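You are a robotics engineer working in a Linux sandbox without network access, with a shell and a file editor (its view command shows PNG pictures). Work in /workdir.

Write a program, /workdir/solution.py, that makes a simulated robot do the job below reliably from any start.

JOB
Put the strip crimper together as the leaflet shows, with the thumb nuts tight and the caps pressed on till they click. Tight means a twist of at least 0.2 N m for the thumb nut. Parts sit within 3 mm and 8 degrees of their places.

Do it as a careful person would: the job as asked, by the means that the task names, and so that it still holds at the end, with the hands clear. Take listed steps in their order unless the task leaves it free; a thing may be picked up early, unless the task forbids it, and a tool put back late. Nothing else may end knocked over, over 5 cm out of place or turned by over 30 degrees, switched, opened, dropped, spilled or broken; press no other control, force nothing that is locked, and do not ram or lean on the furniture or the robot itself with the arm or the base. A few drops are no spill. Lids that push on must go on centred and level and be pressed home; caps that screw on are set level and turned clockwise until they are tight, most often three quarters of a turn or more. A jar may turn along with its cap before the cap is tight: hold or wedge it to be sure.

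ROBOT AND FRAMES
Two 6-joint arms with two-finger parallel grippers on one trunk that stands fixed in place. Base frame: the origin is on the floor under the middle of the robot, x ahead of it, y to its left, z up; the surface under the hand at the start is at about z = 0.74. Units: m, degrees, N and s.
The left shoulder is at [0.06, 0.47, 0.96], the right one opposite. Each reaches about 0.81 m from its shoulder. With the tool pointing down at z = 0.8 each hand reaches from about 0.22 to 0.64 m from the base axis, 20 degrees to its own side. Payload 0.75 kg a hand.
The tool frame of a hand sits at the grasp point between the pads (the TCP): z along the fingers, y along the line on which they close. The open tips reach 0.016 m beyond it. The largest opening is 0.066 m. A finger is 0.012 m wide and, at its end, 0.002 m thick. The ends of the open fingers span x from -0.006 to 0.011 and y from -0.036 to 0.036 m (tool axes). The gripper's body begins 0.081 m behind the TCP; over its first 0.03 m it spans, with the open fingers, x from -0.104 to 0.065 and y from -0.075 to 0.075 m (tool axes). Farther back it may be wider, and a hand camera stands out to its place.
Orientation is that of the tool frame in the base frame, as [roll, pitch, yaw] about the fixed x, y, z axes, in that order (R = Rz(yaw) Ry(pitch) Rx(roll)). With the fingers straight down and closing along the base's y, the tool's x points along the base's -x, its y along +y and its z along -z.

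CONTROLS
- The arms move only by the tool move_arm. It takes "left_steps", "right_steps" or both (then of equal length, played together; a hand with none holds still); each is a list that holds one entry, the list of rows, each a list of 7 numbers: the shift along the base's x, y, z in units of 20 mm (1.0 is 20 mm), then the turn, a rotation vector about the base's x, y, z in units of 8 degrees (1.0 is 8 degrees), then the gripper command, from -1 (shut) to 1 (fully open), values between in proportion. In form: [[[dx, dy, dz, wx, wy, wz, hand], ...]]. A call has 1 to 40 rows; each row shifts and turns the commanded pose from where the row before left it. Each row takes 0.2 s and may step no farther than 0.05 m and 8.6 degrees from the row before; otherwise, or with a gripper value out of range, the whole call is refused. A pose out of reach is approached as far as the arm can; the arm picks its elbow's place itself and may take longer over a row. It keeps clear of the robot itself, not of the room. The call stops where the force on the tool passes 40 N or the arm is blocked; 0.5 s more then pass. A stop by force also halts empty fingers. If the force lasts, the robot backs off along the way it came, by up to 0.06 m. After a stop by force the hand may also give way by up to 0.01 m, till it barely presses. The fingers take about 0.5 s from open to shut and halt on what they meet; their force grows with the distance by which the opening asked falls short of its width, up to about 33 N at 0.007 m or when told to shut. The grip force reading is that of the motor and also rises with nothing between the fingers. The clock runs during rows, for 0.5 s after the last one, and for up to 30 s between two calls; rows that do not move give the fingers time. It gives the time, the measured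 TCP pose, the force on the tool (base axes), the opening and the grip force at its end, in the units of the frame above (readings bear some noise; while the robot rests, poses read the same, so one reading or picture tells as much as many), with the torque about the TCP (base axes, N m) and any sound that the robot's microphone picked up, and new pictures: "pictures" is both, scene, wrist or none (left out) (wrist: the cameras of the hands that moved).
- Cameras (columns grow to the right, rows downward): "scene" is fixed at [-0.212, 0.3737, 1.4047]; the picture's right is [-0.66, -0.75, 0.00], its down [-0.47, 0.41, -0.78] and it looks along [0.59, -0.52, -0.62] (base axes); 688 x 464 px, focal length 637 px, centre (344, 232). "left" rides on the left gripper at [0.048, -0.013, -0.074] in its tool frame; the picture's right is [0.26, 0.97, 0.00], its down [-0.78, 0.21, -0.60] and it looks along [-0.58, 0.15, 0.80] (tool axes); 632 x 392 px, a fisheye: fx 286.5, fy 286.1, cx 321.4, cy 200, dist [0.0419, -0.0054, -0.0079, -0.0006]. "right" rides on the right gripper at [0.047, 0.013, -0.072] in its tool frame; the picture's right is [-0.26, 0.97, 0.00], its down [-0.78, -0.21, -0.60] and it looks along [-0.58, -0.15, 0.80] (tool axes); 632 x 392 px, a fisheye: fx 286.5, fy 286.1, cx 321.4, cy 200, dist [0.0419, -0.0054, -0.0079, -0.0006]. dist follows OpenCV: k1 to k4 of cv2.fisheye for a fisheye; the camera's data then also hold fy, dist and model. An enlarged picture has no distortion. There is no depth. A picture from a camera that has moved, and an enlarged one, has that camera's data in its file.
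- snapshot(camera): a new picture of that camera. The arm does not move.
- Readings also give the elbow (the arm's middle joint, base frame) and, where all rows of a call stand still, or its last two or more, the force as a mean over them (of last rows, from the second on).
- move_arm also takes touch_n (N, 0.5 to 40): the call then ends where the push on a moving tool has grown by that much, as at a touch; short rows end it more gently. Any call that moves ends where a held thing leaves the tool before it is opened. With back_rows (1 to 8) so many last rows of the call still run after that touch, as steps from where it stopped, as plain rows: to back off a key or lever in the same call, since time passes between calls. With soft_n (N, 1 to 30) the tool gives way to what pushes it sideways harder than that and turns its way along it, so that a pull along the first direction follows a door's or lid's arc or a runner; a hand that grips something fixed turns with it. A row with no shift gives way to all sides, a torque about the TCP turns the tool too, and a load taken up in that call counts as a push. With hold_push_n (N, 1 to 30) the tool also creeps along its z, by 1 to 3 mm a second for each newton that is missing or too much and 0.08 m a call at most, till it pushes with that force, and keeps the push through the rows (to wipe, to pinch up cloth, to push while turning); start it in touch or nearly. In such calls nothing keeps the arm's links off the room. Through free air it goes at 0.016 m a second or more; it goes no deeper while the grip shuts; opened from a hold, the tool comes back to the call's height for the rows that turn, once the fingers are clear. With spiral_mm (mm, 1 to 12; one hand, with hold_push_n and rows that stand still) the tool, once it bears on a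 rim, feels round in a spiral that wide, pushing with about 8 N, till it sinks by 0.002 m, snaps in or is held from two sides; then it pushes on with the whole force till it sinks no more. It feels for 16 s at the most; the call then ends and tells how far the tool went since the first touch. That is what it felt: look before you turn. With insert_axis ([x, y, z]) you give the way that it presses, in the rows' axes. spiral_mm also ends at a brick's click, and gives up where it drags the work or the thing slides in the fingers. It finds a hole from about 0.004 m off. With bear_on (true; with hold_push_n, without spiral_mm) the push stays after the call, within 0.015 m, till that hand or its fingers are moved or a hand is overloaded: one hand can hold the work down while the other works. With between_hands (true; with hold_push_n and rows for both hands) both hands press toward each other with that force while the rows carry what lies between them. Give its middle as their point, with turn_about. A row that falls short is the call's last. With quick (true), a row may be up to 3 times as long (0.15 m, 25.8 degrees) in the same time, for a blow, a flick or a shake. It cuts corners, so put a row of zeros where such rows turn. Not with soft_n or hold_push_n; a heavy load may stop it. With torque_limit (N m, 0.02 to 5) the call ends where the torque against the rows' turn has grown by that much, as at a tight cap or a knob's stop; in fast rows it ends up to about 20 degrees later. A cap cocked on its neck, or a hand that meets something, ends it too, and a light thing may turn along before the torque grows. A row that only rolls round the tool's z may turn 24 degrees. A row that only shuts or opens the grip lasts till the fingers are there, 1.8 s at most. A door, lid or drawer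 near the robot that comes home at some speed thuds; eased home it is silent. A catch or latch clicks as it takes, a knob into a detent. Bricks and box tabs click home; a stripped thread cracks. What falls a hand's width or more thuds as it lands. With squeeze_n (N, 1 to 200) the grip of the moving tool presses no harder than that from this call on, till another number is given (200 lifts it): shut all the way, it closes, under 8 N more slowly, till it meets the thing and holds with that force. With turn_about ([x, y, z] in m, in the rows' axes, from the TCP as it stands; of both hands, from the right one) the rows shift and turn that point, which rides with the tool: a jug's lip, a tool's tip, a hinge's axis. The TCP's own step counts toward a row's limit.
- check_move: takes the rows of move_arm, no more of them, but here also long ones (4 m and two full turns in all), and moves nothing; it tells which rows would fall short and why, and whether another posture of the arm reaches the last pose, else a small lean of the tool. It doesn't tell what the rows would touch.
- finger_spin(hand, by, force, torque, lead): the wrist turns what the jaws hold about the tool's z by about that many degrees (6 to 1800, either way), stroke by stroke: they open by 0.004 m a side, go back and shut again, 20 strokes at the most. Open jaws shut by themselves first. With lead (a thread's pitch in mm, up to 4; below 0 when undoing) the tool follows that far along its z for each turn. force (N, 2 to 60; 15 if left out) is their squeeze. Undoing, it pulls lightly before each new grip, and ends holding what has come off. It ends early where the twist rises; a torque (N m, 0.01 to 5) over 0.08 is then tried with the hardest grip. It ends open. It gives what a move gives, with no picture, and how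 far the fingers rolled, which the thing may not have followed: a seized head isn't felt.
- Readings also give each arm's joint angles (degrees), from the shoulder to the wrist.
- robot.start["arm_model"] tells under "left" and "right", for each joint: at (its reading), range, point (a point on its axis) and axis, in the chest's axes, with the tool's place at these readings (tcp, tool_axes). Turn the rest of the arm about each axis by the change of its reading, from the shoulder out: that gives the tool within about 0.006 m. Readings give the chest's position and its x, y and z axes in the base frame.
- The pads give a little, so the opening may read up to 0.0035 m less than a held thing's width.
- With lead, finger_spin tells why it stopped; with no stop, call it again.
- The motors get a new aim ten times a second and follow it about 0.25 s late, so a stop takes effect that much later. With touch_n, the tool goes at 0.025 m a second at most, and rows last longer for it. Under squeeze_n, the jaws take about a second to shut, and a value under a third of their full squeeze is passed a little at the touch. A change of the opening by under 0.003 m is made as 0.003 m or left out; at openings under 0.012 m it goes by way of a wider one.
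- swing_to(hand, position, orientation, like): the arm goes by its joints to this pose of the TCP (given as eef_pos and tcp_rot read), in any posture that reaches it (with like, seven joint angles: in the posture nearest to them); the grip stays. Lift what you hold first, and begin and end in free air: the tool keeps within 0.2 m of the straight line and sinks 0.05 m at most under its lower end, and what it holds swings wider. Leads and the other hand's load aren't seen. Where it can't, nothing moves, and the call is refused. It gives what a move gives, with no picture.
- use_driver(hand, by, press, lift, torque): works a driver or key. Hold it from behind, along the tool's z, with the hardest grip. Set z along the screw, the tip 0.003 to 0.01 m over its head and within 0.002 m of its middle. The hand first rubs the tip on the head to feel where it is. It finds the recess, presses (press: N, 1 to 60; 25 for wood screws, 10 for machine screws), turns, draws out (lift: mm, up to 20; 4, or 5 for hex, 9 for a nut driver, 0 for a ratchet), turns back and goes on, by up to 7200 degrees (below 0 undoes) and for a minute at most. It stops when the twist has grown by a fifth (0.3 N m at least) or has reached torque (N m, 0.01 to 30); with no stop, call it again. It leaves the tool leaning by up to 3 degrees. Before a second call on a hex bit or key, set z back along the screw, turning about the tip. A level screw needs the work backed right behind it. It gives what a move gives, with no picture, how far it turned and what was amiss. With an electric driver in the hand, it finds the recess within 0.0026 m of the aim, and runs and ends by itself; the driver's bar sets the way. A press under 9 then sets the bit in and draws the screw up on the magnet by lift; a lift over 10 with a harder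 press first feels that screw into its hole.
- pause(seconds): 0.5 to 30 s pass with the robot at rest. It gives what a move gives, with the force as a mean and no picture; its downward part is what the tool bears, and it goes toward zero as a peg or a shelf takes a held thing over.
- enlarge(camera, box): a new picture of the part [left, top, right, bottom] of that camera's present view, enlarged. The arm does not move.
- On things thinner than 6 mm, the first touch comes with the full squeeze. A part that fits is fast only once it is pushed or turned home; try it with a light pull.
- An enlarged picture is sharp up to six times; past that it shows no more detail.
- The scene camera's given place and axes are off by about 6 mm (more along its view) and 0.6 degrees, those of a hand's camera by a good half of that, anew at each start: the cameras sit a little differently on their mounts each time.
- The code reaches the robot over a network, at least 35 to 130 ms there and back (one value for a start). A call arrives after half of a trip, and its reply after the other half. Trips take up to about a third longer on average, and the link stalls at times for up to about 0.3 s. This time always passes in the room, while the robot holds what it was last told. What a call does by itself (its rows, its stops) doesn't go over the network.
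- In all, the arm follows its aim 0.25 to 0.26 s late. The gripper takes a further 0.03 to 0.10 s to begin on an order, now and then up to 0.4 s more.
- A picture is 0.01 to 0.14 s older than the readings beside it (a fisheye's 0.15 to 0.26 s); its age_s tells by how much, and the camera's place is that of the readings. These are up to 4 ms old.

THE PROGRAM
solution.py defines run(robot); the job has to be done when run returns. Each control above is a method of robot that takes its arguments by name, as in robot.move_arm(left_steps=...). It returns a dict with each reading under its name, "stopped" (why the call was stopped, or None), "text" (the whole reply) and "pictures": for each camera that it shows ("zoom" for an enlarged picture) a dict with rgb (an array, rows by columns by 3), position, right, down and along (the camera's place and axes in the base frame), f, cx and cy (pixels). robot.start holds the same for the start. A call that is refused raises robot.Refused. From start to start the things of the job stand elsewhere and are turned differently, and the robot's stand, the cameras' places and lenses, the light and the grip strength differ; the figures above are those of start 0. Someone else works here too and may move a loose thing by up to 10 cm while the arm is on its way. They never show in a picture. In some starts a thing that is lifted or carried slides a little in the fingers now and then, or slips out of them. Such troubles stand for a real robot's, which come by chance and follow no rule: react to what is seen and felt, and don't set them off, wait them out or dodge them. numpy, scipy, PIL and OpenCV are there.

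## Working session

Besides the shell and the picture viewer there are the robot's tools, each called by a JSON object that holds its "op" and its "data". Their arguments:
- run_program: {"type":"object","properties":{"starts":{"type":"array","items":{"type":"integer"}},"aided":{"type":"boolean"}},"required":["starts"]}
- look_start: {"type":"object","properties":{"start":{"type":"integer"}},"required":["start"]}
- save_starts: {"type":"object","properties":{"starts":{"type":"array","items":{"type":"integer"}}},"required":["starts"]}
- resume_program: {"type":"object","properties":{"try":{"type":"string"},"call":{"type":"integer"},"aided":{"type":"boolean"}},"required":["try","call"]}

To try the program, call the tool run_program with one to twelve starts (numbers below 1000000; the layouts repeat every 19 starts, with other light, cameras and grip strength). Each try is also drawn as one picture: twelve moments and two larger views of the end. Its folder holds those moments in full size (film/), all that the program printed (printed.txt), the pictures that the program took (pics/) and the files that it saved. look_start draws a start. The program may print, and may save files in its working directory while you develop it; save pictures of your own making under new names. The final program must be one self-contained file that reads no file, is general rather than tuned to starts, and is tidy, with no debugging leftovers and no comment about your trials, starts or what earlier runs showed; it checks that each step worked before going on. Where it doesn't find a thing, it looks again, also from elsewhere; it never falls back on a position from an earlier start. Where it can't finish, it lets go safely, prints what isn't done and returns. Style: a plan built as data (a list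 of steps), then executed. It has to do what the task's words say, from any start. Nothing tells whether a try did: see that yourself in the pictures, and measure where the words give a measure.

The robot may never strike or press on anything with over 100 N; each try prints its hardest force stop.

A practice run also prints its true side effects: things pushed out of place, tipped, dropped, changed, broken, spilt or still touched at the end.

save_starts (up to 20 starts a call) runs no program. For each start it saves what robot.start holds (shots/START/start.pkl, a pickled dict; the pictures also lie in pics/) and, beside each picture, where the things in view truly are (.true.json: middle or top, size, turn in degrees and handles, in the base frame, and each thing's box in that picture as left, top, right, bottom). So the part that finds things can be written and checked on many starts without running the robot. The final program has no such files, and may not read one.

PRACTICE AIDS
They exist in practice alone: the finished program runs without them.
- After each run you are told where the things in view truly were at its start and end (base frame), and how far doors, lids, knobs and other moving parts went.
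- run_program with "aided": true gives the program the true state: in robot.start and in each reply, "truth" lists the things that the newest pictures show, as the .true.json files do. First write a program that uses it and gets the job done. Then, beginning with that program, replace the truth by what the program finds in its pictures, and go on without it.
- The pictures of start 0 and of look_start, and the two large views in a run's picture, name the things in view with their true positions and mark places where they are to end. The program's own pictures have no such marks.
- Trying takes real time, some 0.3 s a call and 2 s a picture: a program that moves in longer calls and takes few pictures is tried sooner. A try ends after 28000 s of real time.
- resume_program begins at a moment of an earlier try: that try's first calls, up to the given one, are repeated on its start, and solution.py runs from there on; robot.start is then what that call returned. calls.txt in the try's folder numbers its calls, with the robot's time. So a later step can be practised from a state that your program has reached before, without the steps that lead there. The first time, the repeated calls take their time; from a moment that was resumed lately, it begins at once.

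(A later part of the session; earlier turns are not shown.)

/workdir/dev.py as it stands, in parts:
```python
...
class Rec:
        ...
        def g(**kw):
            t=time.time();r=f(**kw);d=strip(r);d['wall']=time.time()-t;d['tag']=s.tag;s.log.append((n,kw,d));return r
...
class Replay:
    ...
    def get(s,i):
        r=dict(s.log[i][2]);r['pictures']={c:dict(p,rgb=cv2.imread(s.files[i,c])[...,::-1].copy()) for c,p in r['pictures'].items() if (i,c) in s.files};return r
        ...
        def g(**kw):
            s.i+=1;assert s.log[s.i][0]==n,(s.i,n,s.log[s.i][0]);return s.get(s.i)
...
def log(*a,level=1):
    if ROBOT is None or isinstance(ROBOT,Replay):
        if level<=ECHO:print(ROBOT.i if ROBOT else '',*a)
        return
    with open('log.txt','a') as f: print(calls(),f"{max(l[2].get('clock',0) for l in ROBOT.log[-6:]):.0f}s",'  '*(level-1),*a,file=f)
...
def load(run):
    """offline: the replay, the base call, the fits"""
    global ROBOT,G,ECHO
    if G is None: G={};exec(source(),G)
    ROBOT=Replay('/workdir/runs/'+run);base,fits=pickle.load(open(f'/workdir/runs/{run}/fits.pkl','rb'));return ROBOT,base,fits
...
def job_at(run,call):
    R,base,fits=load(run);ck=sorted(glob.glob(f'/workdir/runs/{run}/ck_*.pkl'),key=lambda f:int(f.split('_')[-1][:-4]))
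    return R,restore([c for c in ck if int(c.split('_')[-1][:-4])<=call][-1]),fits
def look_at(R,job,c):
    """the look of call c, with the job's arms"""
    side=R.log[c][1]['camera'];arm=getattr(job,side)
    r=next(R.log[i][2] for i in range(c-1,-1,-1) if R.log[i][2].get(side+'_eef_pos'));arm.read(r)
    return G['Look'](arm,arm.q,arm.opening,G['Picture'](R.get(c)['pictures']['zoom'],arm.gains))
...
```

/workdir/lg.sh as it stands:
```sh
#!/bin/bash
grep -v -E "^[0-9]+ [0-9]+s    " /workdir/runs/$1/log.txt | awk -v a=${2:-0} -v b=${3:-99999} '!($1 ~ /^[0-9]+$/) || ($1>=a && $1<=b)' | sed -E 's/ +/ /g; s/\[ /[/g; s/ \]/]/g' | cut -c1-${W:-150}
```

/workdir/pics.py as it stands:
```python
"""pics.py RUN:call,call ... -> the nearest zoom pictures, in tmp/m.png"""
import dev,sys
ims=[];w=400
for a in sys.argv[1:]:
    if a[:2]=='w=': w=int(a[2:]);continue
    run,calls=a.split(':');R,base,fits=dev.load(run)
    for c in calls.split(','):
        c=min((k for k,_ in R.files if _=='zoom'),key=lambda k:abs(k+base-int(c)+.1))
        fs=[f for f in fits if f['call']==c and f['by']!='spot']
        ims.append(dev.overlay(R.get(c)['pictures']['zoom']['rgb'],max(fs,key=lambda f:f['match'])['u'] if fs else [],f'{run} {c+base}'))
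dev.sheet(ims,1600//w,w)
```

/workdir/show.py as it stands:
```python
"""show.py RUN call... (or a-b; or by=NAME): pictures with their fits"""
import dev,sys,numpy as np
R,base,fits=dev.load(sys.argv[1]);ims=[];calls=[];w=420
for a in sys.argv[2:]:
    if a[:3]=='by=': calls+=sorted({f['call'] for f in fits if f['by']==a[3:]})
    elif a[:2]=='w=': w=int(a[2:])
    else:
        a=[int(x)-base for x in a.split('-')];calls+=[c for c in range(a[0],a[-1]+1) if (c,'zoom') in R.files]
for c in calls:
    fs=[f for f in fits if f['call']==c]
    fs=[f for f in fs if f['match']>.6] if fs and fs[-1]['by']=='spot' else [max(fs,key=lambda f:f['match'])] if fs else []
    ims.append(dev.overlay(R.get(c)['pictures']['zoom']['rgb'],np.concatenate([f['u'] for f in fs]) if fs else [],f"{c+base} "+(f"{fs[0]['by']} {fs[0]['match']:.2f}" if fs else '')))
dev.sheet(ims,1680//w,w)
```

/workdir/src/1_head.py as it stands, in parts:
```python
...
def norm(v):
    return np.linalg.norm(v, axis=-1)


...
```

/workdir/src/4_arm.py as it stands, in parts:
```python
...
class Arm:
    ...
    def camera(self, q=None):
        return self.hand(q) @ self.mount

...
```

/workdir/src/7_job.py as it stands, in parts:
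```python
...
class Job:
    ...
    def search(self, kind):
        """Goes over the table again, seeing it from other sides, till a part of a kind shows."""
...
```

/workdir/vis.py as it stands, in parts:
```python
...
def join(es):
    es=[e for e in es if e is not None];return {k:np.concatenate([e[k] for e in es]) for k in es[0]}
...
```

```bash
cd /workdir && grep -E " spot | set down" runs/023_start215/log.txt | head -20 | cut -c1-100; python3 - <<'EOF'
import dev,numpy as np
R,job,f=dev.job_at('023_start215',832);G=dev.G
print([(p.kind.name,p.T[:3,3].round(3).tolist(),round(float(p.match),2)) for p in job.loose],len(job.blocked),[T[:3,3] for T in job.trays],job.base[:3,3])
EOF
grep -c . runs/023_start215/log.txt; for r in runs/023_*; do grep -h " spot " $r/log.txt | awk '{printf "%s ",$NF}'; echo; done
```

```text
82 127s  spot [ 0.275 -0.092  0.74 ] 3.7
95 146s  set down [1.  0.4 0.8] [-1.5  4.3  7.1]
127 194s  spot [ 0.275 -0.112  0.74 ] 1.2
141 216s  set down [ 2.3 -0.2  0.5] [ 1.3 -1.1  7.8]
191 278s  spot [ 0.275 -0.112  0.74 ] 5.2
204 298s  set down [ 1.1 -0.8  0.2] [-4.3 11.8  6. ]
268 386s  spot [ 0.275 -0.133  0.74 ] 9.6
285 410s  set down [ 0.9 -2.6  1.6] [-0.6  3.2  4. ]
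397 553s  spot [ 0.275 -0.092  0.74 ] 4.7
409 572s  set down [ 1.7 -1.2  0.9] [-3.   9.   5.4]
476 668s  spot [ 0.275 -0.077  0.74 ] 4.2
489 688s  set down [ 1.9 -0.1  0.4] [ 2.3 -5.1  7.9]
568 786s  spot [ 0.275 -0.082  0.74 ] 6.7
581 806s  set down [ 2.  -1.7 -0.8] [-2.6  6.5  3.1]
707 1024s  spot [ 0.275 -0.132  0.74 ] 2.2
721 1046s  set down [ 1.  -0.1  0.5] [-1.6  4.4  7.7]
835 1234s  spot [ 0.275 -0.137  0.74 ] 8.4
842 1244s  spot [ 0.275 -0.137  0.74 ] 8.4
849 1255s  spot [ 0.275 -0.137  0.74 ] 8.4
856 1265s  spot [ 0.275 -0.137  0.74 ] 8.4
[('red cap', [0.463, -0.542, 0.739], 0.94), ('knob', [0.444, -0.479, 0.746], 0.91), ('thumb nut', [0.377, 0.346, 0.74], 0.71), ('steel bush', [0.646, 0.047, 0.741], 0.65), ('bridge plate', [0.635, -0.007, 0.753], 0.44), ('steel bush', [0.281, 0.035, 0.742], 0.44), ('bridge plate', [0.62, 0.028, 0.752], 0.43), ('steel bush', [0.568, 0.045, 0.742], 0.31), ('steel bush', [0.554, 0.072, 0.742], 0.29), ('steel bush', [0.613, 0.055, 0.742], 0.26)] 0 [array([0.4356, 0.1637, 0.752 ]), array([ 0.4334, -0.3768,  0.752 ])] [ 0.3766 -0.1096  0.7565]
1090
0.1 0.1 0.4 0.1 0.2 0.3 
0.4 0.3 0.2 0.3 0.4 0.2 0.3 0.4 0.6 0.6 
0.4 0.5 0.2 0.3 0.4 0.6 0.8 0.3 0.5 0.6 0.5 
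3.3 2.8 0.0 0.4 0.5 0.3 0.4 0.5 0.6 0.6 
3.7 1.2 5.2 9.6 4.7 4.2 6.7 2.2 8.4 8.4 8.4 8.4 8.4 8.4 8.4 8.4 
0.2 0.4 0.2 0.2 0.2 0.2 
1.3 0.2 0.2 0.1 0.3 0.3 0.2 0.2 0.5 
0.3 0.4 0.1 0.4 0.1 0.4 0.5 0.6 
0.2 0.2 0.1 0.5 0.4 0.1 0.1 0.2 0.5 
0.5 1.0 0.2 
0.5 0.2 0.2 0.4 0.2 0.3 0.4 0.4 
0.1 0.5 0.6 0.6 0.6 0.6 0.6 0.6 0.6 0.6 0.6 
```

```bash
cd /workdir && python3 pics.py 023_start209:345,347 023_start210:440,238,249 023_start211:250,255 023_start217:372,383,292 023_start221:330,206; W=150 ./lg.sh 023_start210 232 275 | head -20; W=150 ./lg.sh 023_start217 368 410 | head -14
```

```text
232 311s check 0.88 [0. -0.3 0. -1.1 0. -0.4]
232 311s === step 4 bronze collar
232 311s far 0.53
235 314s spot [0.34 -0.049 0.74] 0.2
235 314s grasp bronze collar right yaw 60 lean 11 cost 0.0
238 318s close 0.01 [3. 3. -0.]
238 318s TROUBLE the bronze collar is not where it was
243 324s base 0.79 461 [-0.01 0.05 0.14 -0.78 -0.71 0.16]
243 324s base 0.79 461 [-0.01 0.03 0.14 -0.78 -0.7 0.16]
245 326s base 0.87 368 [-0.02 0.01 -0.12 0.77 0.35 -0.23]
246 326s check 0.11 [0.1 0.1 0. 0.2 -0.3 0.1]
247 326s check 0.22 [-0. -0. -0. -1.9 0.7 2.3]
247 326s far 0.53
249 329s gone bronze collar [0.362 0.034 0.747]
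251 331s gone bronze collar [0.362 0.034 0.747]
254 338s spot [0.275 0.031 0.74] 0.3
254 338s grasp bronze collar left yaw -50 lean 0 cost 0.0
258 342s close 0.93 [0.3 -0.1 -0.4]
263 348s shut [-0.6 -0. 0.8] opening 0.0246 27.6
267 353s held 0.98 86 moved [0. -0.6 0. 1.4 -1.5 1.9] at [0.74 0.11 1.55] axis [0.6 -0.3]
369 481s grasp guide roller right yaw -10 lean 0 cost 0.0
372 485s close 0.01 [0.1 2.8 0.1]
372 485s TROUBLE the guide roller is not where it was
377 490s base 0.81 424 [0.06 0.02 -0.03 -0.36 0.23 0.62]
377 490s base 0.82 424 [0.08 0.04 -0.02 -0.36 0.23 0.64]
379 493s base 0.84 338 [-0.01 0.08 -0.01 0.57 -0.07 -1.35]
380 493s check 0.12 [-0.1 -0.1 -0. -1.4 -1.9 0.2]
381 493s check 0.15 [0.1 0. -0. 0.1 -0.1 42.4]
381 493s far 0.413
383 496s gone guide roller [0.42 -0.523 0.757]
385 499s gone guide roller [0.42 -0.523 0.757]
387 502s grasp guide roller right yaw -15 lean 0 cost 0.0
390 505s close 0.92 [-0.4 -0.3 0.6]
396 512s shut [0.4 0.5 0.8] opening 0.0208 21.7
```

View /workdir/tmp/m.png

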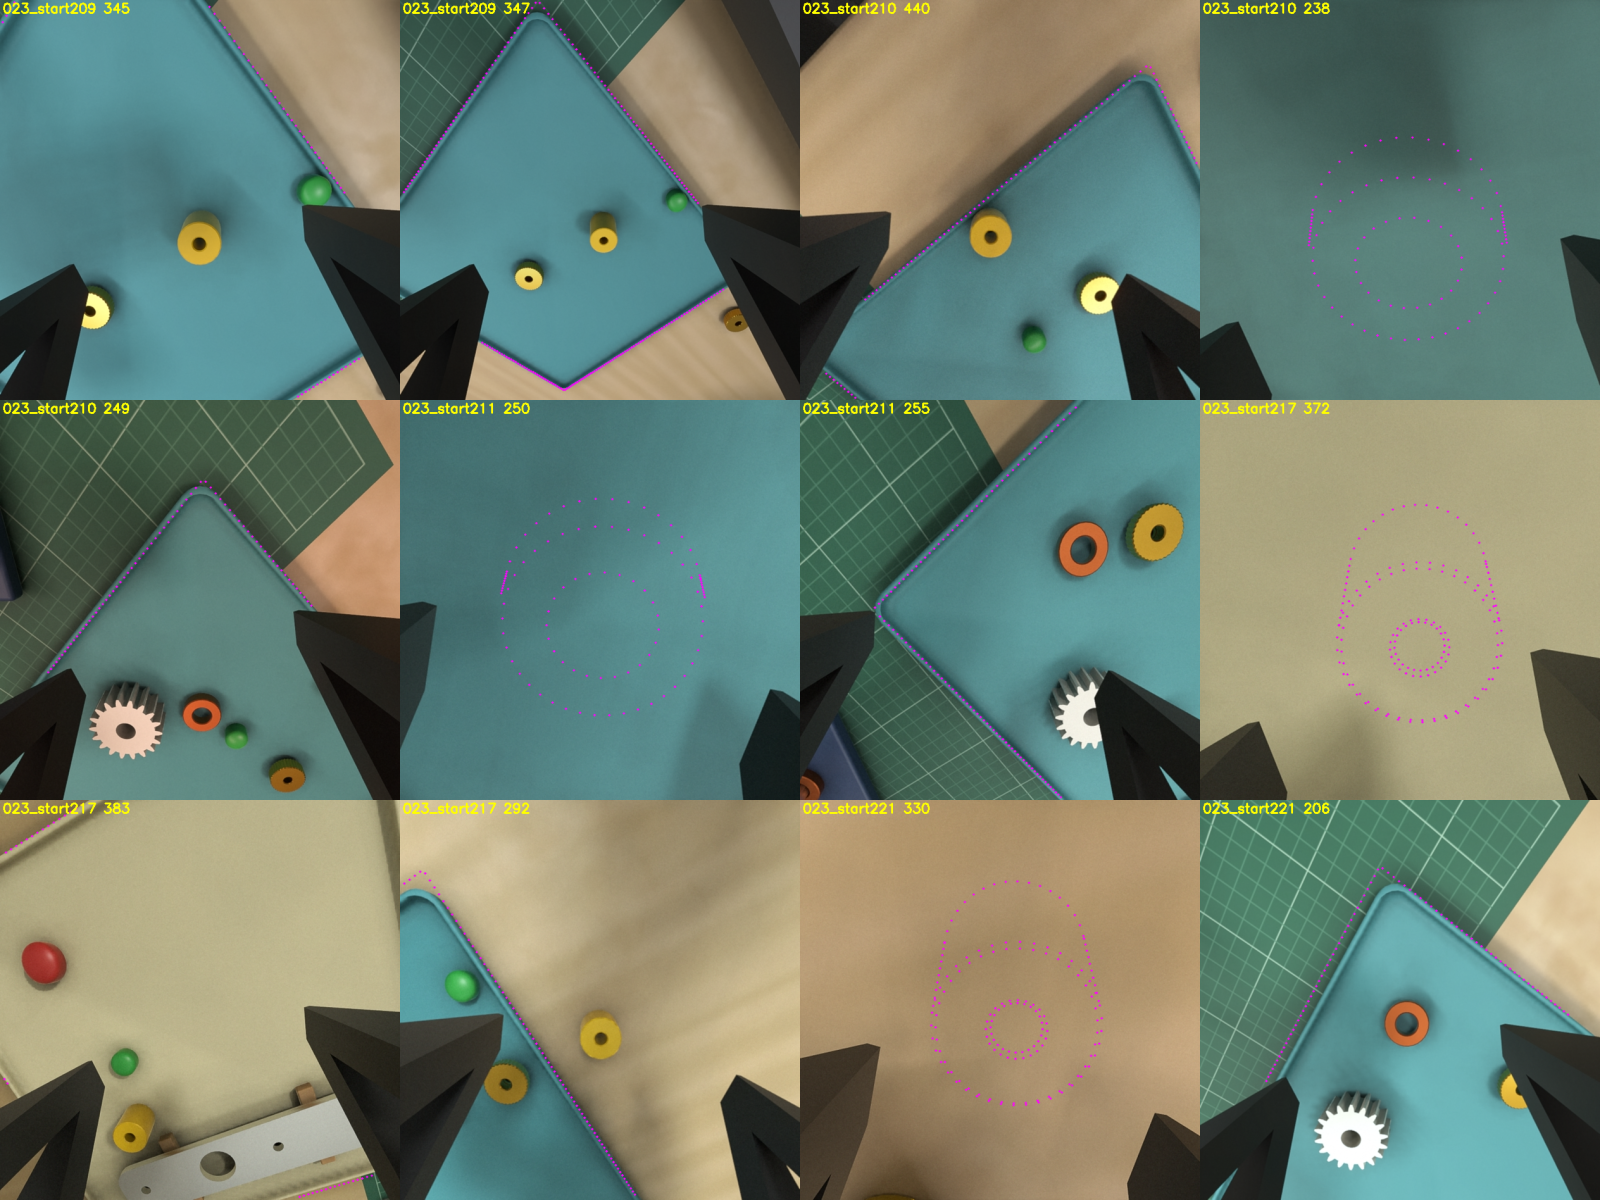

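```bash
cd /workdir && cat > tmp/chk6.py <<'EOF'
import sys;sys.path.insert(0,'/workdir')
import dev,numpy as np
for a in sys.argv[1:]:
    run,c=a.split(':');c=int(c)
    R,job,fits=dev.job_at(run,c);G=dev.G
    look=dev.look_at(R,job,c)
    d=G['distinct'];G['distinct']=lambda p:p
    print(run,c,[(p.kind.name,p.T[:3,3].round(3).tolist(),round(float(p.match),2)) for p in G['spot'](look,.74)])
    G['distinct']=d
    print('    fits',[(f['kind'],round(f['match'],2),round(float((look.arm.camera(look.q)@f['T'])[2,3]),4)) for f in fits if f['call']==c and f['by']=='spot'])
EOF
python3 tmp/chk6.py 023_start209:345 023_start210:440 023_start217:292 023_start217:315 023_start213:436 023_start215:363 023_start218:371 023_start221:206
```

```text
023_start209 345 [('guide roller', [0.324, 0.009, 0.745], 0.66), ('thumb nut', [0.328, 0.013, 0.741], 0.68)]
    fits [('guide roller', 0.67, 0.745), ('thumb nut', 0.56, 0.7412)]
023_start210 440 [('thumb nut', [0.322, 0.127, 0.738], 0.66), ('thumb nut', [0.392, 0.159, 0.743], 0.59), ('green cap', [0.397, 0.106, 0.74], 0.91)]
    fits [('guide roller', 0.58, 0.744), ('thumb nut', 0.54, 0.7376), ('thumb nut', 0.71, 0.7428), ('green cap', 0.99, 0.74)]
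023_start217 292 [('guide roller', [0.386, 0.179, 0.741], 0.61), ('thumb nut', [0.39, 0.178, 0.737], 0.67), ('thumb nut', [0.386, 0.116, 0.743], 0.64), ('green cap', [0.329, 0.124, 0.742], 0.84)]
    fits [('guide roller', 0.62, 0.7406), ('guide roller', 0.3, 0.7432), ('thumb nut', 0.55, 0.7366), ('thumb nut', 0.7, 0.7433), ('green cap', 0.96, 0.7424)]
023_start217 315 [('guide roller', [0.325, 0.005, 0.743], 0.66), ('thumb nut', [0.33, 0.007, 0.739], 0.68), ('thumb nut', [0.382, 0.071, 0.742], 0.97), ('green cap', [0.328, 0.126, 0.742], 0.94)]
    fits [('guide roller', 0.66, 0.7427), ('guide roller', 0.51, 0.7452), ('thumb nut', 0.55, 0.7386), ('thumb nut', 0.79, 0.7421), ('green cap', 0.95, 0.7421)]
023_start213 436 [('guide roller', [0.298, 0.022, 0.743], 0.66), ('thumb nut', [0.302, 0.026, 0.74], 0.77)]
    fits [('guide roller', 0.66, 0.7435), ('thumb nut', 0.62, 0.7399)]
023_start215 363 [('knob', [0.444, -0.48, 0.746], 0.93), ('guide roller', [0.345, -0.438, 0.744], 0.63), ('thumb nut', [0.348, -0.439, 0.739], 0.73), ('green cap', [0.422, -0.421, 0.741], 0.94)]
    fits [('knob', 0.93, 0.7456), ('guide roller', 0.64, 0.7437), ('thumb nut', 0.6, 0.739), ('green cap', 0.93, 0.7412)]
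023_start218 371 [('guide roller', [0.365, 0.137, 0.743], 0.63), ('thumb nut', [0.369, 0.135, 0.74], 0.69), ('thumb nut', [0.309, 0.105, 0.744], 0.91), ('thumb nut', [0.429, 0.05, 0.743], 0.77), ('green cap', [0.315, 0.176, 0.743], 0.97)]
    fits [('guide roller', 0.64, 0.7435), ('guide roller', 0.51, 0.7464), ('guide roller', 0.55, 0.7456), ('thumb nut', 0.56, 0.7397), ('thumb nut', 0.77, 0.7435), ('thumb nut', 0.72, 0.7429), ('green cap', 0.97, 0.7431)]
023_start221 206 [('plain roller', [0.483, -0.058, 0.745], 0.96)]
    fits [('steel bush', 0.4, 0.7419), ('plain roller', 0.97, 0.7445), ('bronze collar', 0.56, 0.7429)]
```

```bash
cd /workdir && cat > tmp/chk7.py <<'EOF'
import sys;sys.path.insert(0,'/workdir')
import dev,numpy as np,glob,os,collections
win=collections.defaultdict(list);lose=collections.defaultdict(list)
for d in sorted(glob.glob('/workdir/runs/023_*')):
    R,base,fits=dev.load(os.path.basename(d));G=dev.G
    by=collections.defaultdict(list)
    for f in fits:
        if f['by']=='spot': by[f['call']].append(f)
    for c,fs in by.items():
        fs=[f for f in fs if f['world'][0,3]<.575]
        for f in fs:
            near=[g for g in fs if np.linalg.norm((g['world']-f['world'])[:2,3])<.012]
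            best=max(near,key=lambda g:g['match'])
            dist=np.linalg.norm(f['T'][:3,3])
            if best is f: win[f['kind'],dist<.26].append(f['match'])
            elif best['kind']!=f['kind']: lose[f['kind'],best['kind']].append((f['match'],best['match']))
for k in sorted(win): print(k,len(win[k]),np.percentile(win[k],[2,10,25,50,90]).round(2))
for k in sorted(lose):
    a=np.array(lose[k]);print('false',k,len(a),np.percentile(a[:,0],[50,90,100]).round(2),'ratio',np.percentile(a[:,0]/a[:,1],[50,90,100]).round(2))
EOF
python3 tmp/chk7.py
```

```text
('bridge plate', np.False_) 61 [0.18 0.21 0.33 0.89 0.99]
('bridge plate', np.True_) 14 [0.25 0.28 0.32 0.99 1.  ]
('bronze collar', np.False_) 80 [0.67 0.71 0.78 0.83 0.92]
('bronze collar', np.True_) 49 [0.65 0.67 0.71 0.77 0.88]
('driving roller', np.False_) 63 [0.2  0.22 0.25 0.4  0.93]
('driving roller', np.True_) 65 [0.13 0.19 0.28 0.83 0.95]
('green cap', np.False_) 95 [0.33 0.82 0.91 0.95 1.  ]
('green cap', np.True_) 64 [0.47 0.88 0.91 0.94 1.  ]
('guide roller', np.False_) 108 [0.36 0.42 0.53 0.75 0.83]
('guide roller', np.True_) 61 [0.36 0.52 0.62 0.67 0.76]
('knob', np.False_) 75 [0.17 0.2  0.28 0.89 0.97]
('knob', np.True_) 33 [0.19 0.22 0.37 0.94 0.97]
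('plain roller', np.False_) 66 [0.17 0.22 0.33 0.94 0.98]
('plain roller', np.True_) 54 [0.21 0.96 0.97 0.98 0.99]
('red cap', np.False_) 70 [0.35 0.47 0.58 0.93 1.  ]
('red cap', np.True_) 54 [0.24 0.32 0.41 0.68 0.97]
('spacer sleeve', np.False_) 81 [0.29 0.4  0.73 0.82 0.89]
('spacer sleeve', np.True_) 37 [0.29 0.69 0.72 0.76 0.83]
('steel bush', np.False_) 152 [0.3  0.35 0.39 0.45 0.86]
('steel bush', np.True_) 30 [0.29 0.32 0.41 0.65 0.78]
('thumb nut', np.False_) 149 [0.52 0.68 0.72 0.79 0.88]
('thumb nut', np.True_) 134 [0.54 0.6  0.71 0.77 0.91]
false ('driving roller', 'red cap') 35 [0.25 0.34 0.45] ratio [0.29 0.42 0.69]
false ('guide roller', 'thumb nut') 205 [0.49 0.58 0.65] ratio [0.62 0.8  0.99]
false ('knob', 'plain roller') 3 [0.13 0.22 0.24] ratio [0.91 0.92 0.92]
false ('knob', 'spacer sleeve') 7 [0.21 0.32 0.35] ratio [0.53 0.86 0.95]
false ('knob', 'steel bush') 14 [0.23 0.27 0.35] ratio [0.57 0.79 0.82]
false ('plain roller', 'green cap') 2 [0.16 0.17 0.17] ratio [0.18 0.19 0.2 ]
false ('plain roller', 'knob') 11 [0.39 0.45 0.52] ratio [0.57 0.86 0.91]
false ('plain roller', 'spacer sleeve') 6 [0.2  0.26 0.28] ratio [0.3  0.57 0.62]
false ('plain roller', 'steel bush') 24 [0.24 0.36 0.48] ratio [0.62 0.78 0.82]
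false ('plain roller', 'thumb nut') 3 [0.19 0.2  0.21] ratio [0.3  0.31 0.31]
false ('red cap', 'driving roller') 40 [0.48 0.67 0.75] ratio [0.52 0.71 0.83]
false ('spacer sleeve', 'bridge plate') 1 [0.43 0.43 0.43] ratio [0.45 0.45 0.45]
false ('spacer sleeve', 'knob') 9 [0.35 0.39 0.39] ratio [0.42 0.96 0.97]
false ('spacer sleeve', 'plain roller') 1 [0.25 0.25 0.25] ratio [0.96 0.96 0.96]
false ('spacer sleeve', 'thumb nut') 4 [0.33 0.37 0.39] ratio [0.49 0.66 0.73]
false ('steel bush', 'bronze collar') 9 [0.36 0.45 0.5 ] ratio [0.44 0.53 0.64]
false ('steel bush', 'driving roller') 1 [0.37 0.37 0.37] ratio [0.86 0.86 0.86]
false ('steel bush', 'knob') 1 [0.34 0.34 0.34] ratio [0.93 0.93 0.93]
false ('steel bush', 'plain roller') 77 [0.44 0.54 0.57] ratio [0.46 0.56 0.58]
false ('steel bush', 'spacer sleeve') 80 [0.38 0.47 0.57] ratio [0.48 0.57 0.93]
false ('steel bush', 'thumb nut') 4 [0.38 0.45 0.48] ratio [0.57 0.73 0.78]
false ('thumb nut', 'bronze collar') 1 [0.42 0.42 0.42] ratio [0.46 0.46 0.46]
false ('thumb nut', 'guide roller') 102 [0.45 0.56 0.64] ratio [0.59 0.82 0.94]
```

```bash
cd /workdir && cat > tmp/chk8.py <<'EOF'
import sys;sys.path.insert(0,'/workdir')
import dev,numpy as np,glob,os,re
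for d in sorted(glob.glob('/workdir/runs/%s_*'%sys.argv[1])):
    R,base,fits=dev.load(os.path.basename(d))
    free=[];out=[];n=0
    for l in open(d+'/log.txt'):
        w=l.split()
        if len(w)>3 and w[2]=='stroke':
            c=int(w[0]);n+=1
            if w[3]=='False' and re.search(r'\[\]',l): free.append(R.log[c][2]['right_moment'][2])
            last=re.findall(r'\[([^\]]*)\]',l)
        if len(w)>3 and w[2]=='===' and n:
            out.append(f"n{n} free {np.mean(free) if free else 0:.2f}±{np.std(free) if free else 0:.2f} z{float(last[0].split()[2]):.1f} tw[{' '.join(last[2].split())}]");free=[];n=0
    print(os.path.basename(d),' | '.join(out))
EOF
python3 tmp/chk8.py 023
```

```text
023_start209 n9 free -0.01±0.06 z40.1 tw[0.33] | n9 free -0.00±0.06 z40.7 tw[0.37] | n9 free 0.02±0.03 z40.9 tw[0.38]
023_start210 n9 free 0.07±0.03 z40.4 tw[0.37] | n9 free 0.03±0.03 z40.7 tw[0.32] | n9 free 0.05±0.03 z40.6 tw[0.34]
023_start211 n10 free -0.01±0.02 z40.6 tw[0.27 0.21] | n11 free 0.03±0.03 z41.3 tw[0.24 0.26 0.25] | n10 free 0.03±0.02 z40.3 tw[0.28 0.28]
023_start213 n9 free 0.05±0.05 z40.7 tw[0.34] | n9 free 0.06±0.05 z41.0 tw[0.37] | n9 free 0.04±0.06 z40.5 tw[0.31]
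023_start215 n10 free 0.01±0.02 z40.5 tw[0.26 0.34] | n9 free 0.03±0.03 z41.3 tw[0.34]
023_start217 n11 free -0.02±0.04 z41.0 tw[0.25 0.24 0.22] | n12 free 0.03±0.04 z40.9 tw[0.2 0.23 0.2 0.26] | n9 free 0.05±0.05 z40.8 tw[0.31]
023_start218 n11 free 0.05±0.03 z41.1 tw[0.24 0.26 0.29] | n11 free 0.02±0.04 z41.9 tw[0.24 0.24 0.26] | n10 free 0.03±0.05 z41.4 tw[0.27 0.24]
023_start219 n11 free 0.00±0.02 z40.6 tw[0.25 0.23 0.31] | n9 free 0.01±0.05 z40.6 tw[0.36] | n9 free 0.04±0.01 z40.4 tw[0.33]
023_start221 n9 free 0.05±0.06 z40.6 tw[0.34] | n9 free 0.08±0.03 z40.8 tw[0.36] | n9 free 0.04±0.02 z40.9 tw[0.37]
023_start225 n9 free 0.03±0.03 z40.9 tw[0.36] | n9 free 0.01±0.04 z40.9 tw[0.31] | n9 free 0.05±0.04 z40.5 tw[0.36]
023_start226 n9 free 0.11±0.05 z41.1 tw[0.31] | n10 free 0.05±0.05 z41.4 tw[0.26 0.28] | n13 free 0.01±0.03 z40.9 tw[0.18 0.21 0.19 0.23 0.24]
023_start307 
```

```bash
cd /workdir && for a in "213 868 900" "218 526 560" "225 540 575" "226 610 650"; do set -- $a; echo "== $1"; W=140 ./lg.sh 023_start$1 $2 $3 | grep -v " base " | head -12; done; python3 - <<'EOF'
import dev,numpy as np
for run,c,side in ('213',878,'left'),('218',534,'right'),('225',552,'right'),('226',623,'right'):
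    R,b,f=dev.load('023_start'+run)
    for k in range(c-2,c+1):
        n,kw,r=R.log[k]
        if n=='enlarge': continue
        print(run,k,r['clock'],r[side+'_eef_pos'],r[side+'_opening'],len(kw.get(side+'_steps',[[]])[0]),r.get('heard'),(r['stopped'] or '')[:150])
EOF
```

```text
== 213
868 1187s spot [0.3 0.021 0.744] 0.6
868 1187s grasp thumb nut left yaw -28 lean 0 cost 0.0
871 1191s close 1 [0.1 1.6 -0.3]
876 1197s shut [-0.8 0.8 -0.7] opening 0.0248 33.2
878 1200s TROUBLE the left arm was stopped: stopped in row 5 (left hand): the held thing left the tool; the commanded pose is now the measur
880 1202s far 0.508
882 1203s spot [0.3 0.021 0.744] 0.6
882 1203s grasp thumb nut left yaw -29 lean 0 cost 0.0
885 1207s close 1 [0.9 1.2 0.2]
891 1214s shut [-0.8 0. 0.2] opening 0.0244 33.2
895 1220s held 1 177 moved [-0. -0.2 0.1 0.4 -0.1 -0.] at [-2.38 0.05 6.14] axis [-0.4 -0.1]
897 1224s set down [1.7 -2. 0.4] [-5.2 10.6 5.1]
== 218
526 691s grasp bridge plate right yaw 87 lean 0 cost 0.0
529 697s close 0.98 [0.2 -0.8 -0.1]
532 702s shut [0.1 0.4 0.2] opening 0.0394 25.9
534 705s TROUBLE the right arm was stopped: stopped in row 5 (right hand): the held thing left the tool; the commanded pose is now the measu
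541 712s check 0.47 [0. 0.2 -0.3 -2.1 -0.1 0.1]
542 712s check 0.45 [-0.1 -0.3 -0.4 -2.1 -0.8 1.2]
542 712s far 0.517
544 715s grasp bridge plate right yaw 80 lean 0 cost 0.0
547 721s close 0.98 [-0.3 -1. -0.3]
551 726s shut [-0.1 -0.1 0.] opening 0.0394 25.9
555 733s held 0.94 118 moved [0.3 -0.1 0.2 -0.3 0. 0.4] at [-0.15 -0.03 0.98] axis [0. 0.4]
557 735s === step hover 
== 225
540 689s stroke False [-0. 0. 41.1] [7.7 1.5 0.2] [] 
545 698s shut [0.4 0.2 0.1] opening 0.0244 33.6
546 711s stroke False [-0.2 0.3 40.8] [4.8 2.1 -0.5] [] 
551 719s shut [0.3 -0.3 -0.3] opening 0.0244 32.9
552 724s TROUBLE the right arm was stopped: stopped in row 12 (right hand): the held thing left the tool; the commanded pose is now the meas
560 732s check 1 [-0. -0.1 -4. 0. -0.3 -0.3]
560 732s grasp thumb nut right yaw 79 lean 0 cost 1.0
563 736s close 1 [-0.1 0.2 0.1]
567 741s shut [0.2 -0.4 0.8] opening 0.0246 33.2
569 743s stroke True [0.4 -0.5 40.7] [3.3 1.4 -0.3] [] 
== 226
610 813s stroke False [0. 0.7 42.8] [-0.8 -1.6 0.7] [] 
616 822s shut [-0.7 -0.6 -0.] opening 0.0246 21.6
617 832s stroke False [0.1 0.5 41.3] [0.5 -1.1 0.5] [] 
622 840s shut [-0.3 -0.9 0.1] opening 0.0246 21.5
623 850s TROUBLE the right arm was stopped: stopped in row 37 (right hand): the held thing left the tool; the commanded pose is now the meas
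631 860s check 1 [0.1 -0. -4.2 -0.1 0.1 -0.8]
631 860s grasp thumb nut right yaw -12 lean 0 cost 1.1
634 864s close 1 [0.5 -0.4 0.9]
637 868s shut [0.2 0. -0.1] opening 0.0246 21.0
639 870s stroke True [0.1 0.8 41.2] [0.8 0.3 0.5] [] 
647 881s shut [-0.1 -0.9 -0.4] opening 0.025 21.3
213 876 1197.0 [0.3741, 0.3095, 0.7618] 0.0248 5 None 
213 877 1198.4 [0.3734, 0.3111, 0.7805] 0.0248 4 None 
213 878 1200.5 [0.3753, 0.3134, 0.8777] 0.0 5 None stopped in row 5 (left hand): the held thing left the tool; the commanded pose is now the measured one
218 532 701.5 [0.493, -0.4653, 0.7706] 0.0394 5 None 
218 533 703.0 [0.4922, -0.4652, 0.7885] 0.0394 4 None 
218 534 705.0 [0.4917, -0.467, 0.8721] 0.0 5 None stopped in row 5 (right hand): the held thing left the tool; the commanded pose is now the measured one
225 551 719.3 [0.4301, -0.3385, 0.8191] 0.0244 5 None 
225 552 723.9 [0.4331, -0.3552, 0.8198] 0.0 40 None stopped in row 12 (right hand): the held thing left the tool; the commanded pose is now the measured one
226 622 840.0 [0.3885, -0.2433, 0.8183] 0.0246 5 None 
226 623 849.7 [0.3863, -0.228, 0.8219] 0.0 40 None stopped in row 37 (right hand): the held thing left the tool; the commanded pose is now the measured one
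```

```bash
cd /workdir && cat > tmp/chk9.py <<'EOF'
import sys;sys.path.insert(0,'/workdir')
import dev,numpy as np,glob,os,re
from scipy.spatial.transform import Rotation as Ro
np.set_printoptions(linewidth=200)
def tz(r):
    z=Ro.from_euler('xyz',r['right_tcp_rot'],degrees=True).as_matrix()[:,2];return -np.array(r['right_moment'])@z
for d in sorted(glob.glob('/workdir/runs/023_*')):
    R,base,fits=dev.load(os.path.basename(d))
    free=[];back=[];n=0
    for l in open(d+'/log.txt'):
        w=l.split()
        if len(w)>3 and w[2]=='stroke' and w[3]=='False' and '[]' in l:
            c=int(w[0]);r=R.log[c][2];free.append((r['right_moment'][2],tz(r)))
            for k in range(c+1,c+5):
                if R.log[k][0]=='enlarge':
                    r=R.log[k-1][2];back.append((r['right_moment'][2],tz(r)));break
        if len(w)>3 and w[2]=='twists' and os.path.basename(d)[-3:] in sys.argv[1:]:
            c=int(w[0]);m=len(re.findall(r'-?\d+\.\d+',l.split('twists')[1]))
            rs=[R.log[k][2] for k in range(c-m,c+1)]
            print('  ',c,'F',rs[0]['right_grasp_force'],'tz',np.array([tz(r) for r in rs[1:]]).round(2),'dq',(np.array([r['right_joint angles'][6] for r in rs[1:]])-rs[0]['right_joint angles'][6]-2-1.2*np.arange(m)).round(1))
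    if free: print(os.path.basename(d),'free',np.mean(free,0).round(3),np.std(free,0).round(3),'back',np.mean(back,0).round(3),np.std(back,0).round(3))
EOF
python3 tmp/chk9.py 217 226 209
```

```text
   587 F 33.0 tz [0.16 0.25 0.26 0.33 0.43] dq [-1.7 -1.9 -1.8 -2.1 -2.3]
   702 F 33.2 tz [0.26 0.36 0.31 0.4 ] dq [-1.7 -2.  -2.4 -2.4]
   822 F 33.0 tz [0.25 0.34 0.34 0.48] dq [-1.9 -2.2 -2.4 -2.5]
023_start209 free [0.001 0.002] [0.054 0.049] back [0.011 0.012] [0.059 0.055]
023_start210 free [0.052 0.049] [0.035 0.032] back [0.02  0.021] [0.035 0.033]
023_start211 free [0.019 0.025] [0.03  0.024] back [-0.022 -0.015] [0.028 0.026]
023_start213 free [0.048 0.048] [0.056 0.055] back [0.001 0.   ] [0.045 0.045]
023_start215 free [0.021 0.022] [0.028 0.028] back [0.001 0.003] [0.029 0.03 ]
   675 F 21.6 tz [0.21 0.18 0.18 0.25 0.22 0.25 0.23 0.21 0.25 0.25 0.26 0.21 0.24 0.26 0.23] dq [-1.2 -1.5 -1.6 -1.8 -1.8 -1.9 -1.9 -2.  -2.2 -2.2 -2.1 -2.  -2.  -2.  -1.9]
   698 F 21.5 tz [0.2  0.22 0.23 0.2  0.15 0.23 0.23 0.17 0.2  0.23 0.25 0.24 0.21 0.26 0.2 ] dq [-1.5 -1.2 -1.2 -1.1 -0.9 -1.3 -1.4 -1.7 -1.6 -1.8 -2.  -1.5 -1.7 -1.7 -1.7]
   721 F 22.4 tz [0.19 0.09 0.23 0.16 0.23 0.21 0.08 0.15 0.19 0.22 0.16 0.23 0.2  0.23 0.22] dq [-1.3 -1.2 -1.6 -1.2 -1.3 -1.4 -0.9 -1.3 -1.5 -1.5 -1.8 -1.9 -1.9 -1.9 -2. ]
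   844 F 22.2 tz [0.23 0.27 0.12 0.2  0.12 0.12 0.04 0.05 0.17 0.1  0.14 0.14 0.17 0.15 0.23] dq [-1.5 -1.5 -1.  -0.9 -0.6 -1.1 -0.5 -0.5 -0.8 -0.7 -1.  -0.9 -1.2 -1.3 -1.4]
   869 F 22.3 tz [0.15 0.29 0.24 0.18 0.22 0.08 0.17 0.05 0.2  0.03 0.18 0.23 0.11 0.2  0.14] dq [-1.4 -1.5 -1.  -1.1 -1.2 -0.9 -1.1 -0.6 -0.9 -0.6 -0.7 -0.9 -0.8 -1.  -0.8]
   892 F 22.0 tz [0.22 0.26 0.15 0.12 0.12 0.2  0.16 0.09 0.21 0.05 0.16 0.08 0.19 0.08 0.23] dq [-1.4 -1.4 -1.3 -1.2 -1.2 -1.3 -0.6 -0.4 -1.1 -0.7 -0.7 -0.7 -0.8 -0.8 -1.2]
   920 F 22.3 tz [0.19 0.29 0.3  0.22 0.14 0.16 0.23 0.07 0.25 0.21 0.07 0.21 0.06 0.19 0.09] dq [-1.2 -1.5 -1.6 -0.9 -1.2 -1.1 -1.1 -0.6 -1.3 -0.9 -0.6 -0.7 -0.4 -1.2 -0.7]
   1052 F 21.2 tz [0.22 0.07 0.08 0.24 0.07 0.12 0.22 0.38 0.16 0.39 0.23 0.27 0.26 0.27 0.25] dq [-1.3 -0.7 -0.7 -1.6 -0.8 -0.8 -1.6 -1.8 -1.2 -2.  -2.1 -2.2 -2.2 -2.1 -2.4]
023_start217 free [0.021 0.019] [0.053 0.055] back [-0.004 -0.003] [0.063 0.064]
023_start218 free [0.033 0.032] [0.045 0.047] back [-0.014 -0.013] [0.029 0.031]
023_start219 free [0.019 0.02 ] [0.035 0.034] back [0.01 0.01] [0.046 0.045]
023_start221 free [0.057 0.055] [0.043 0.044] back [0.018 0.017] [0.033 0.034]
023_start225 free [0.03  0.029] [0.042 0.042] back [-0.002 -0.002] [0.05  0.049]
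   662 F 21.3 tz [0.18 0.32 0.29 0.34 0.29 0.28 0.29 0.22 0.26 0.05 0.18 0.15 0.18 0.13 0.16] dq [-1.1 -1.8 -1.6 -1.9 -1.6 -1.7 -1.9 -1.5 -1.5 -0.4 -1.1 -1.  -1.2 -1.1 -1.4]
   783 F 21.5 tz [0.17 0.3  0.21 0.26 0.22 0.21 0.11 0.25 0.1  0.11 0.1  0.2  0.08 0.11 0.17] dq [-1.4 -1.9 -1.7 -1.5 -1.4 -1.4 -0.8 -1.4 -1.  -1.3 -0.8 -1.3 -0.6 -0.6 -0.9]
   806 F 21.3 tz [0.11 0.28 0.21 0.32 0.2  0.3  0.21 0.26 0.18 0.24 0.19 0.13 0.13 0.08 0.2 ] dq [-0.8 -1.5 -1.1 -1.9 -1.3 -1.6 -0.8 -1.6 -1.3 -1.3 -1.4 -1.  -1.3 -0.6 -1. ]
   935 F 21.1 tz [0.14 0.26 0.15 0.14 0.1  0.17 0.07 0.08 0.06 0.13 0.09 0.14 0.14 0.28 0.14] dq [-0.9 -1.6 -1.1 -1.  -0.9 -1.  -0.7 -1.  -0.6 -0.9 -1.  -1.  -1.1 -1.4 -1.1]
   958 F 21.1 tz [0.17 0.25 0.14 0.25 0.13 0.09 0.1  0.07 0.04 0.1  0.11 0.21 0.09 0.15 0.22] dq [-1.1 -1.2 -0.7 -1.4 -0.9 -1.  -0.7 -0.4 -0.8 -0.9 -0.8 -1.3 -0.9 -1.  -1.3]
   981 F 21.8 tz [0.19 0.15 0.14 0.29 0.14 0.12 0.27 0.12 0.07 0.04 0.19 0.04 0.11 0.19 0.14] dq [-1.5 -1.2 -0.9 -1.7 -1.2 -0.7 -1.3 -0.7 -0.4 -0.7 -1.1 -0.7 -0.4 -0.7 -1. ]
   1005 F 20.9 tz [0.14 0.29 0.15 0.27 0.17 0.21 0.13 0.18 0.08 0.07 0.04 0.16 0.12 0.13 0.25] dq [-1.3 -1.8 -0.9 -1.7 -1.  -1.1 -0.8 -1.3 -0.3 -0.5 -0.6 -0.7 -0.8 -0.8 -1.6]
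   1029 F 20.7 tz [0.18 0.29 0.27 0.18 0.13 0.22 0.22 0.12 0.23 0.05 0.18 0.05 0.2  0.03 0.2 ] dq [-1.4 -2.2 -1.6 -1.6 -1.3 -1.6 -1.1 -0.6 -1.2 -0.7 -1.1 -0.8 -0.8 -0.4 -0.9]
023_start226 free [0.056 0.057] [0.056 0.054] back [0.011 0.009] [0.039 0.035]
```

```bash
cd /workdir && cat > tmp/chk10.py <<'EOF'
import sys;sys.path.insert(0,'/workdir')
import dev,numpy as np,collections
for run in '023_start217','023_start226','023_start209':
    R,base,fits=dev.load(run)
    g=collections.defaultdict(list);ex={}
    for n,kw,r in R.log[1:]:
        if n=='move_arm' and 'right_steps' in kw:
            rows=np.array(kw['right_steps'][0]);still=(abs(rows[:,:6])<1e-9).all(1)
            k=len(still)-np.max(np.flatnonzero(~still),initial=-1)-1
            g[min(k,4)].append((r['left_moment'][2],r['right_moment'][2],r['left_ft_force'][2]));ex[min(k,4)]=r['text']
    for k in sorted(g): a=np.array(g[k]);print(run,k,len(a),(1.48*np.median(abs(a-np.median(a,0)),0)).round(3),a.std(0).round(3))
print([l for l in ex[4].split('\n') if 'mean' in l],[l for l in ex[1].split('\n') if 'mean' in l])
print([k for k in R.log[900-10][2]] )
EOF
python3 tmp/chk10.py
```

```text
023_start217 0 206 [0.015 0.133 0.592] [0.02  0.109 0.529]
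023_start217 1 504 [0.03  0.059 0.592] [0.024 0.053 0.663]
023_start217 2 17 [0.015 0.074 0.444] [0.022 0.048 0.483]
023_start217 3 46 [0.015 0.044 0.518] [0.021 0.049 0.509]
023_start217 4 50 [0.015 0.059 0.666] [0.025 0.055 0.588]
023_start226 0 195 [0.03  0.104 0.444] [0.021 0.109 0.57 ]
023_start226 1 461 [0.015 0.044 0.592] [0.021 0.045 0.67 ]
023_start226 2 17 [0.03  0.044 0.444] [0.019 0.051 0.427]
023_start226 3 45 [0.015 0.059 0.592] [0.023 0.05  0.588]
023_start226 4 52 [0.015 0.052 0.666] [0.022 0.05  0.591]
023_start209 0 86 [0.015 0.074 0.592] [0.022 0.139 0.503]
023_start209 1 458 [0.015 0.044 0.592] [0.022 0.048 0.596]
023_start209 2 17 [0.015 0.059 0.74 ] [0.016 0.057 0.686]
023_start209 3 44 [0.03  0.044 0.444] [0.019 0.052 0.455]
023_start209 4 46 [0.015 0.059 0.444] [0.021 0.051 0.556]
['left_mean force: [0.16, 0.1, 0.0]', 'right_mean force: [2.64, -2.0, 0.07]'] []
['stopped', 'text', 'clock', 'left_eef_pos', 'left_tcp_rot', 'left_ft_force', 'left_moment', 'left_opening', 'left_grasp_force', 'left_joint angles', 'left_elbow', 'right_eef_pos', 'right_tcp_rot', 'right_ft_force', 'right_moment', 'right_opening', 'right_grasp_force', 'right_joint angles', 'right_elbow', "right joints allow a turn about the tool's z of", 'chest position', 'chest axes', 'pictures', 'wall', 'tag']
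```

```bash
cd /workdir && cat > tmp/chk11.py <<'EOF'
import sys;sys.path.insert(0,'/workdir')
import dev,numpy as np,glob,os,re
from scipy.spatial.transform import Rotation as Ro
np.set_printoptions(linewidth=220)
def tz(r):
    z=Ro.from_euler('xyz',r['right_tcp_rot'],degrees=True).as_matrix()[:,2];return -np.array(r['right_moment'])@z
for run in '023_start217','023_start226','023_start209','023_start211':
    R,base,fits=dev.load(run);F=[];B=[]
    for l in open('/workdir/runs/'+run+'/log.txt'):
        w=l.split()
        if len(w)>3 and w[2]=='stroke' and w[3]=='False' and '[]' in l:
            c=int(w[0]);r=R.log[c][2];F.append((r['right_joint angles'][6]-158,tz(r)))
            for k in range(c+1,c+5):
                if R.log[k][0]=='enlarge':
                    r=R.log[k-1][2];B.append((r['right_joint angles'][6]+158,tz(r)));break
    for n,A in('fwd',F),('back',B):
        A=np.array(A);print(run,n,'corr',np.corrcoef(A.T)[0,1].round(2),'\n  dq',A[:,0].round(1),'\n  tz',A[:,1].round(2))
EOF
python3 tmp/chk11.py
```

```text
023_start217 fwd corr -0.31 
  dq [ 0.   0.2 -0.2 -0.4 -0.7 -0.5 -0.4  0.1 -0.3 -0.5 -0.2 -0.6 -0.5 -0.6 -0.3 -0.4 -0.3 -0.4 -0.5 -0.2  0.4] 
  tz [-0.   -0.03 -0.05 -0.03  0.06 -0.01 -0.08 -0.01  0.09  0.06 -0.03 -0.01  0.06  0.03  0.11 -0.03  0.02  0.11  0.11  0.04 -0.  ]
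023_start217 back corr -0.2 
  dq [0.9 1.  0.6 0.9 0.2 0.4 0.5 0.3 0.7 0.6 0.6 0.1 0.8 0.4 0.6 0.5 0.6 0.4 0.7 0.5 0. ] 
  tz [-0.06 -0.08  0.05 -0.04  0.1  -0.04 -0.06  0.07 -0.03 -0.05  0.04 -0.06 -0.04 -0.04  0.02  0.08 -0.07 -0.07  0.12  0.11 -0.01]
023_start226 fwd corr -0.77 
  dq [-1.  -0.8 -1.  -1.  -1.1 -1.2 -1.6 -0.6 -0.5 -0.3 -0.8 -0.6 -0.4 -0.1 -0.8 -0.3 -0.3 -0.3  0.  -0.1 -0.1] 
  tz [ 0.05  0.06  0.09  0.13  0.09  0.13  0.18  0.07  0.12  0.03  0.05  0.12 -0.02  0.    0.05 -0.01  0.01 -0.02  0.02  0.03  0.03]
023_start226 back corr -0.37 
  dq [-0.3  0.1 -0.2  0.3 -0.4 -0.2  0.   0.6  0.4  0.5  0.3  0.1  0.4  0.8  0.5  0.6  0.5  0.5  0.9  0.8  0.9] 
  tz [ 0.04  0.05  0.05 -0.07  0.05  0.01  0.03 -0.03  0.04 -0.01 -0.04  0.    0.02  0.    0.03  0.01 -0.06  0.04  0.01 -0.02  0.02]
023_start209 fwd corr 0.09 
  dq [-0.6 -0.4 -0.3 -0.5 -0.9 -0.7 -0.6 -0.8 -0.9 -1.1 -1.  -0.6 -0.7 -1.  -0.7 -0.4 -0.6 -0.5 -0.7 -0.4 -0.4] 
  tz [ 0.09 -0.01  0.05 -0.04 -0.08 -0.01 -0.02  0.11 -0.03  0.01  0.03 -0.05 -0.04 -0.03  0.05  0.    0.01  0.05 -0.01 -0.06  0.04]
023_start209 back corr -0.35 
  dq [ 0.   0.2  0.2  0.2  0.2  0.4  0.   0.4 -0.1 -0.1  0.4  0.2 -0.3 -0.3  0.6  0.4  0.6  0.3  0.9  0.6  0.2] 
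  tz [ 0.06  0.05 -0.02  0.08 -0.03 -0.08 -0.03 -0.08  0.07  0.09 -0.02 -0.09  0.07  0.04  0.06  0.03  0.05  0.01 -0.   -0.04  0.05]
023_start211 fwd corr 0.11 
  dq [-0.3 -0.4 -0.3 -0.3 -0.5 -0.5 -0.4 -0.4 -0.7 -0.6 -0.3  0.   0.   0.  -0.3 -0.3 -0.3 -0.5  0.   0.3  0.4] 
  tz [-0.01 -0.    0.    0.   -0.    0.    0.03 -0.02  0.06  0.04  0.04  0.03  0.06  0.04  0.03  0.02  0.03  0.08  0.04  0.03  0.03]
023_start211 back corr 0.24 
  dq [0.8 0.6 0.6 0.6 0.5 0.2 0.4 0.4 0.1 0.3 0.8 0.5 0.7 0.4 0.8 0.4 0.8 0.8 1.1 1.3] 
  tz [-0.    0.05  0.03 -0.03 -0.04 -0.02 -0.03 -0.02 -0.04 -0.03  0.01 -0.02 -0.05 -0.04  0.01 -0.02 -0.04  0.02 -0.01 -0.03]
```

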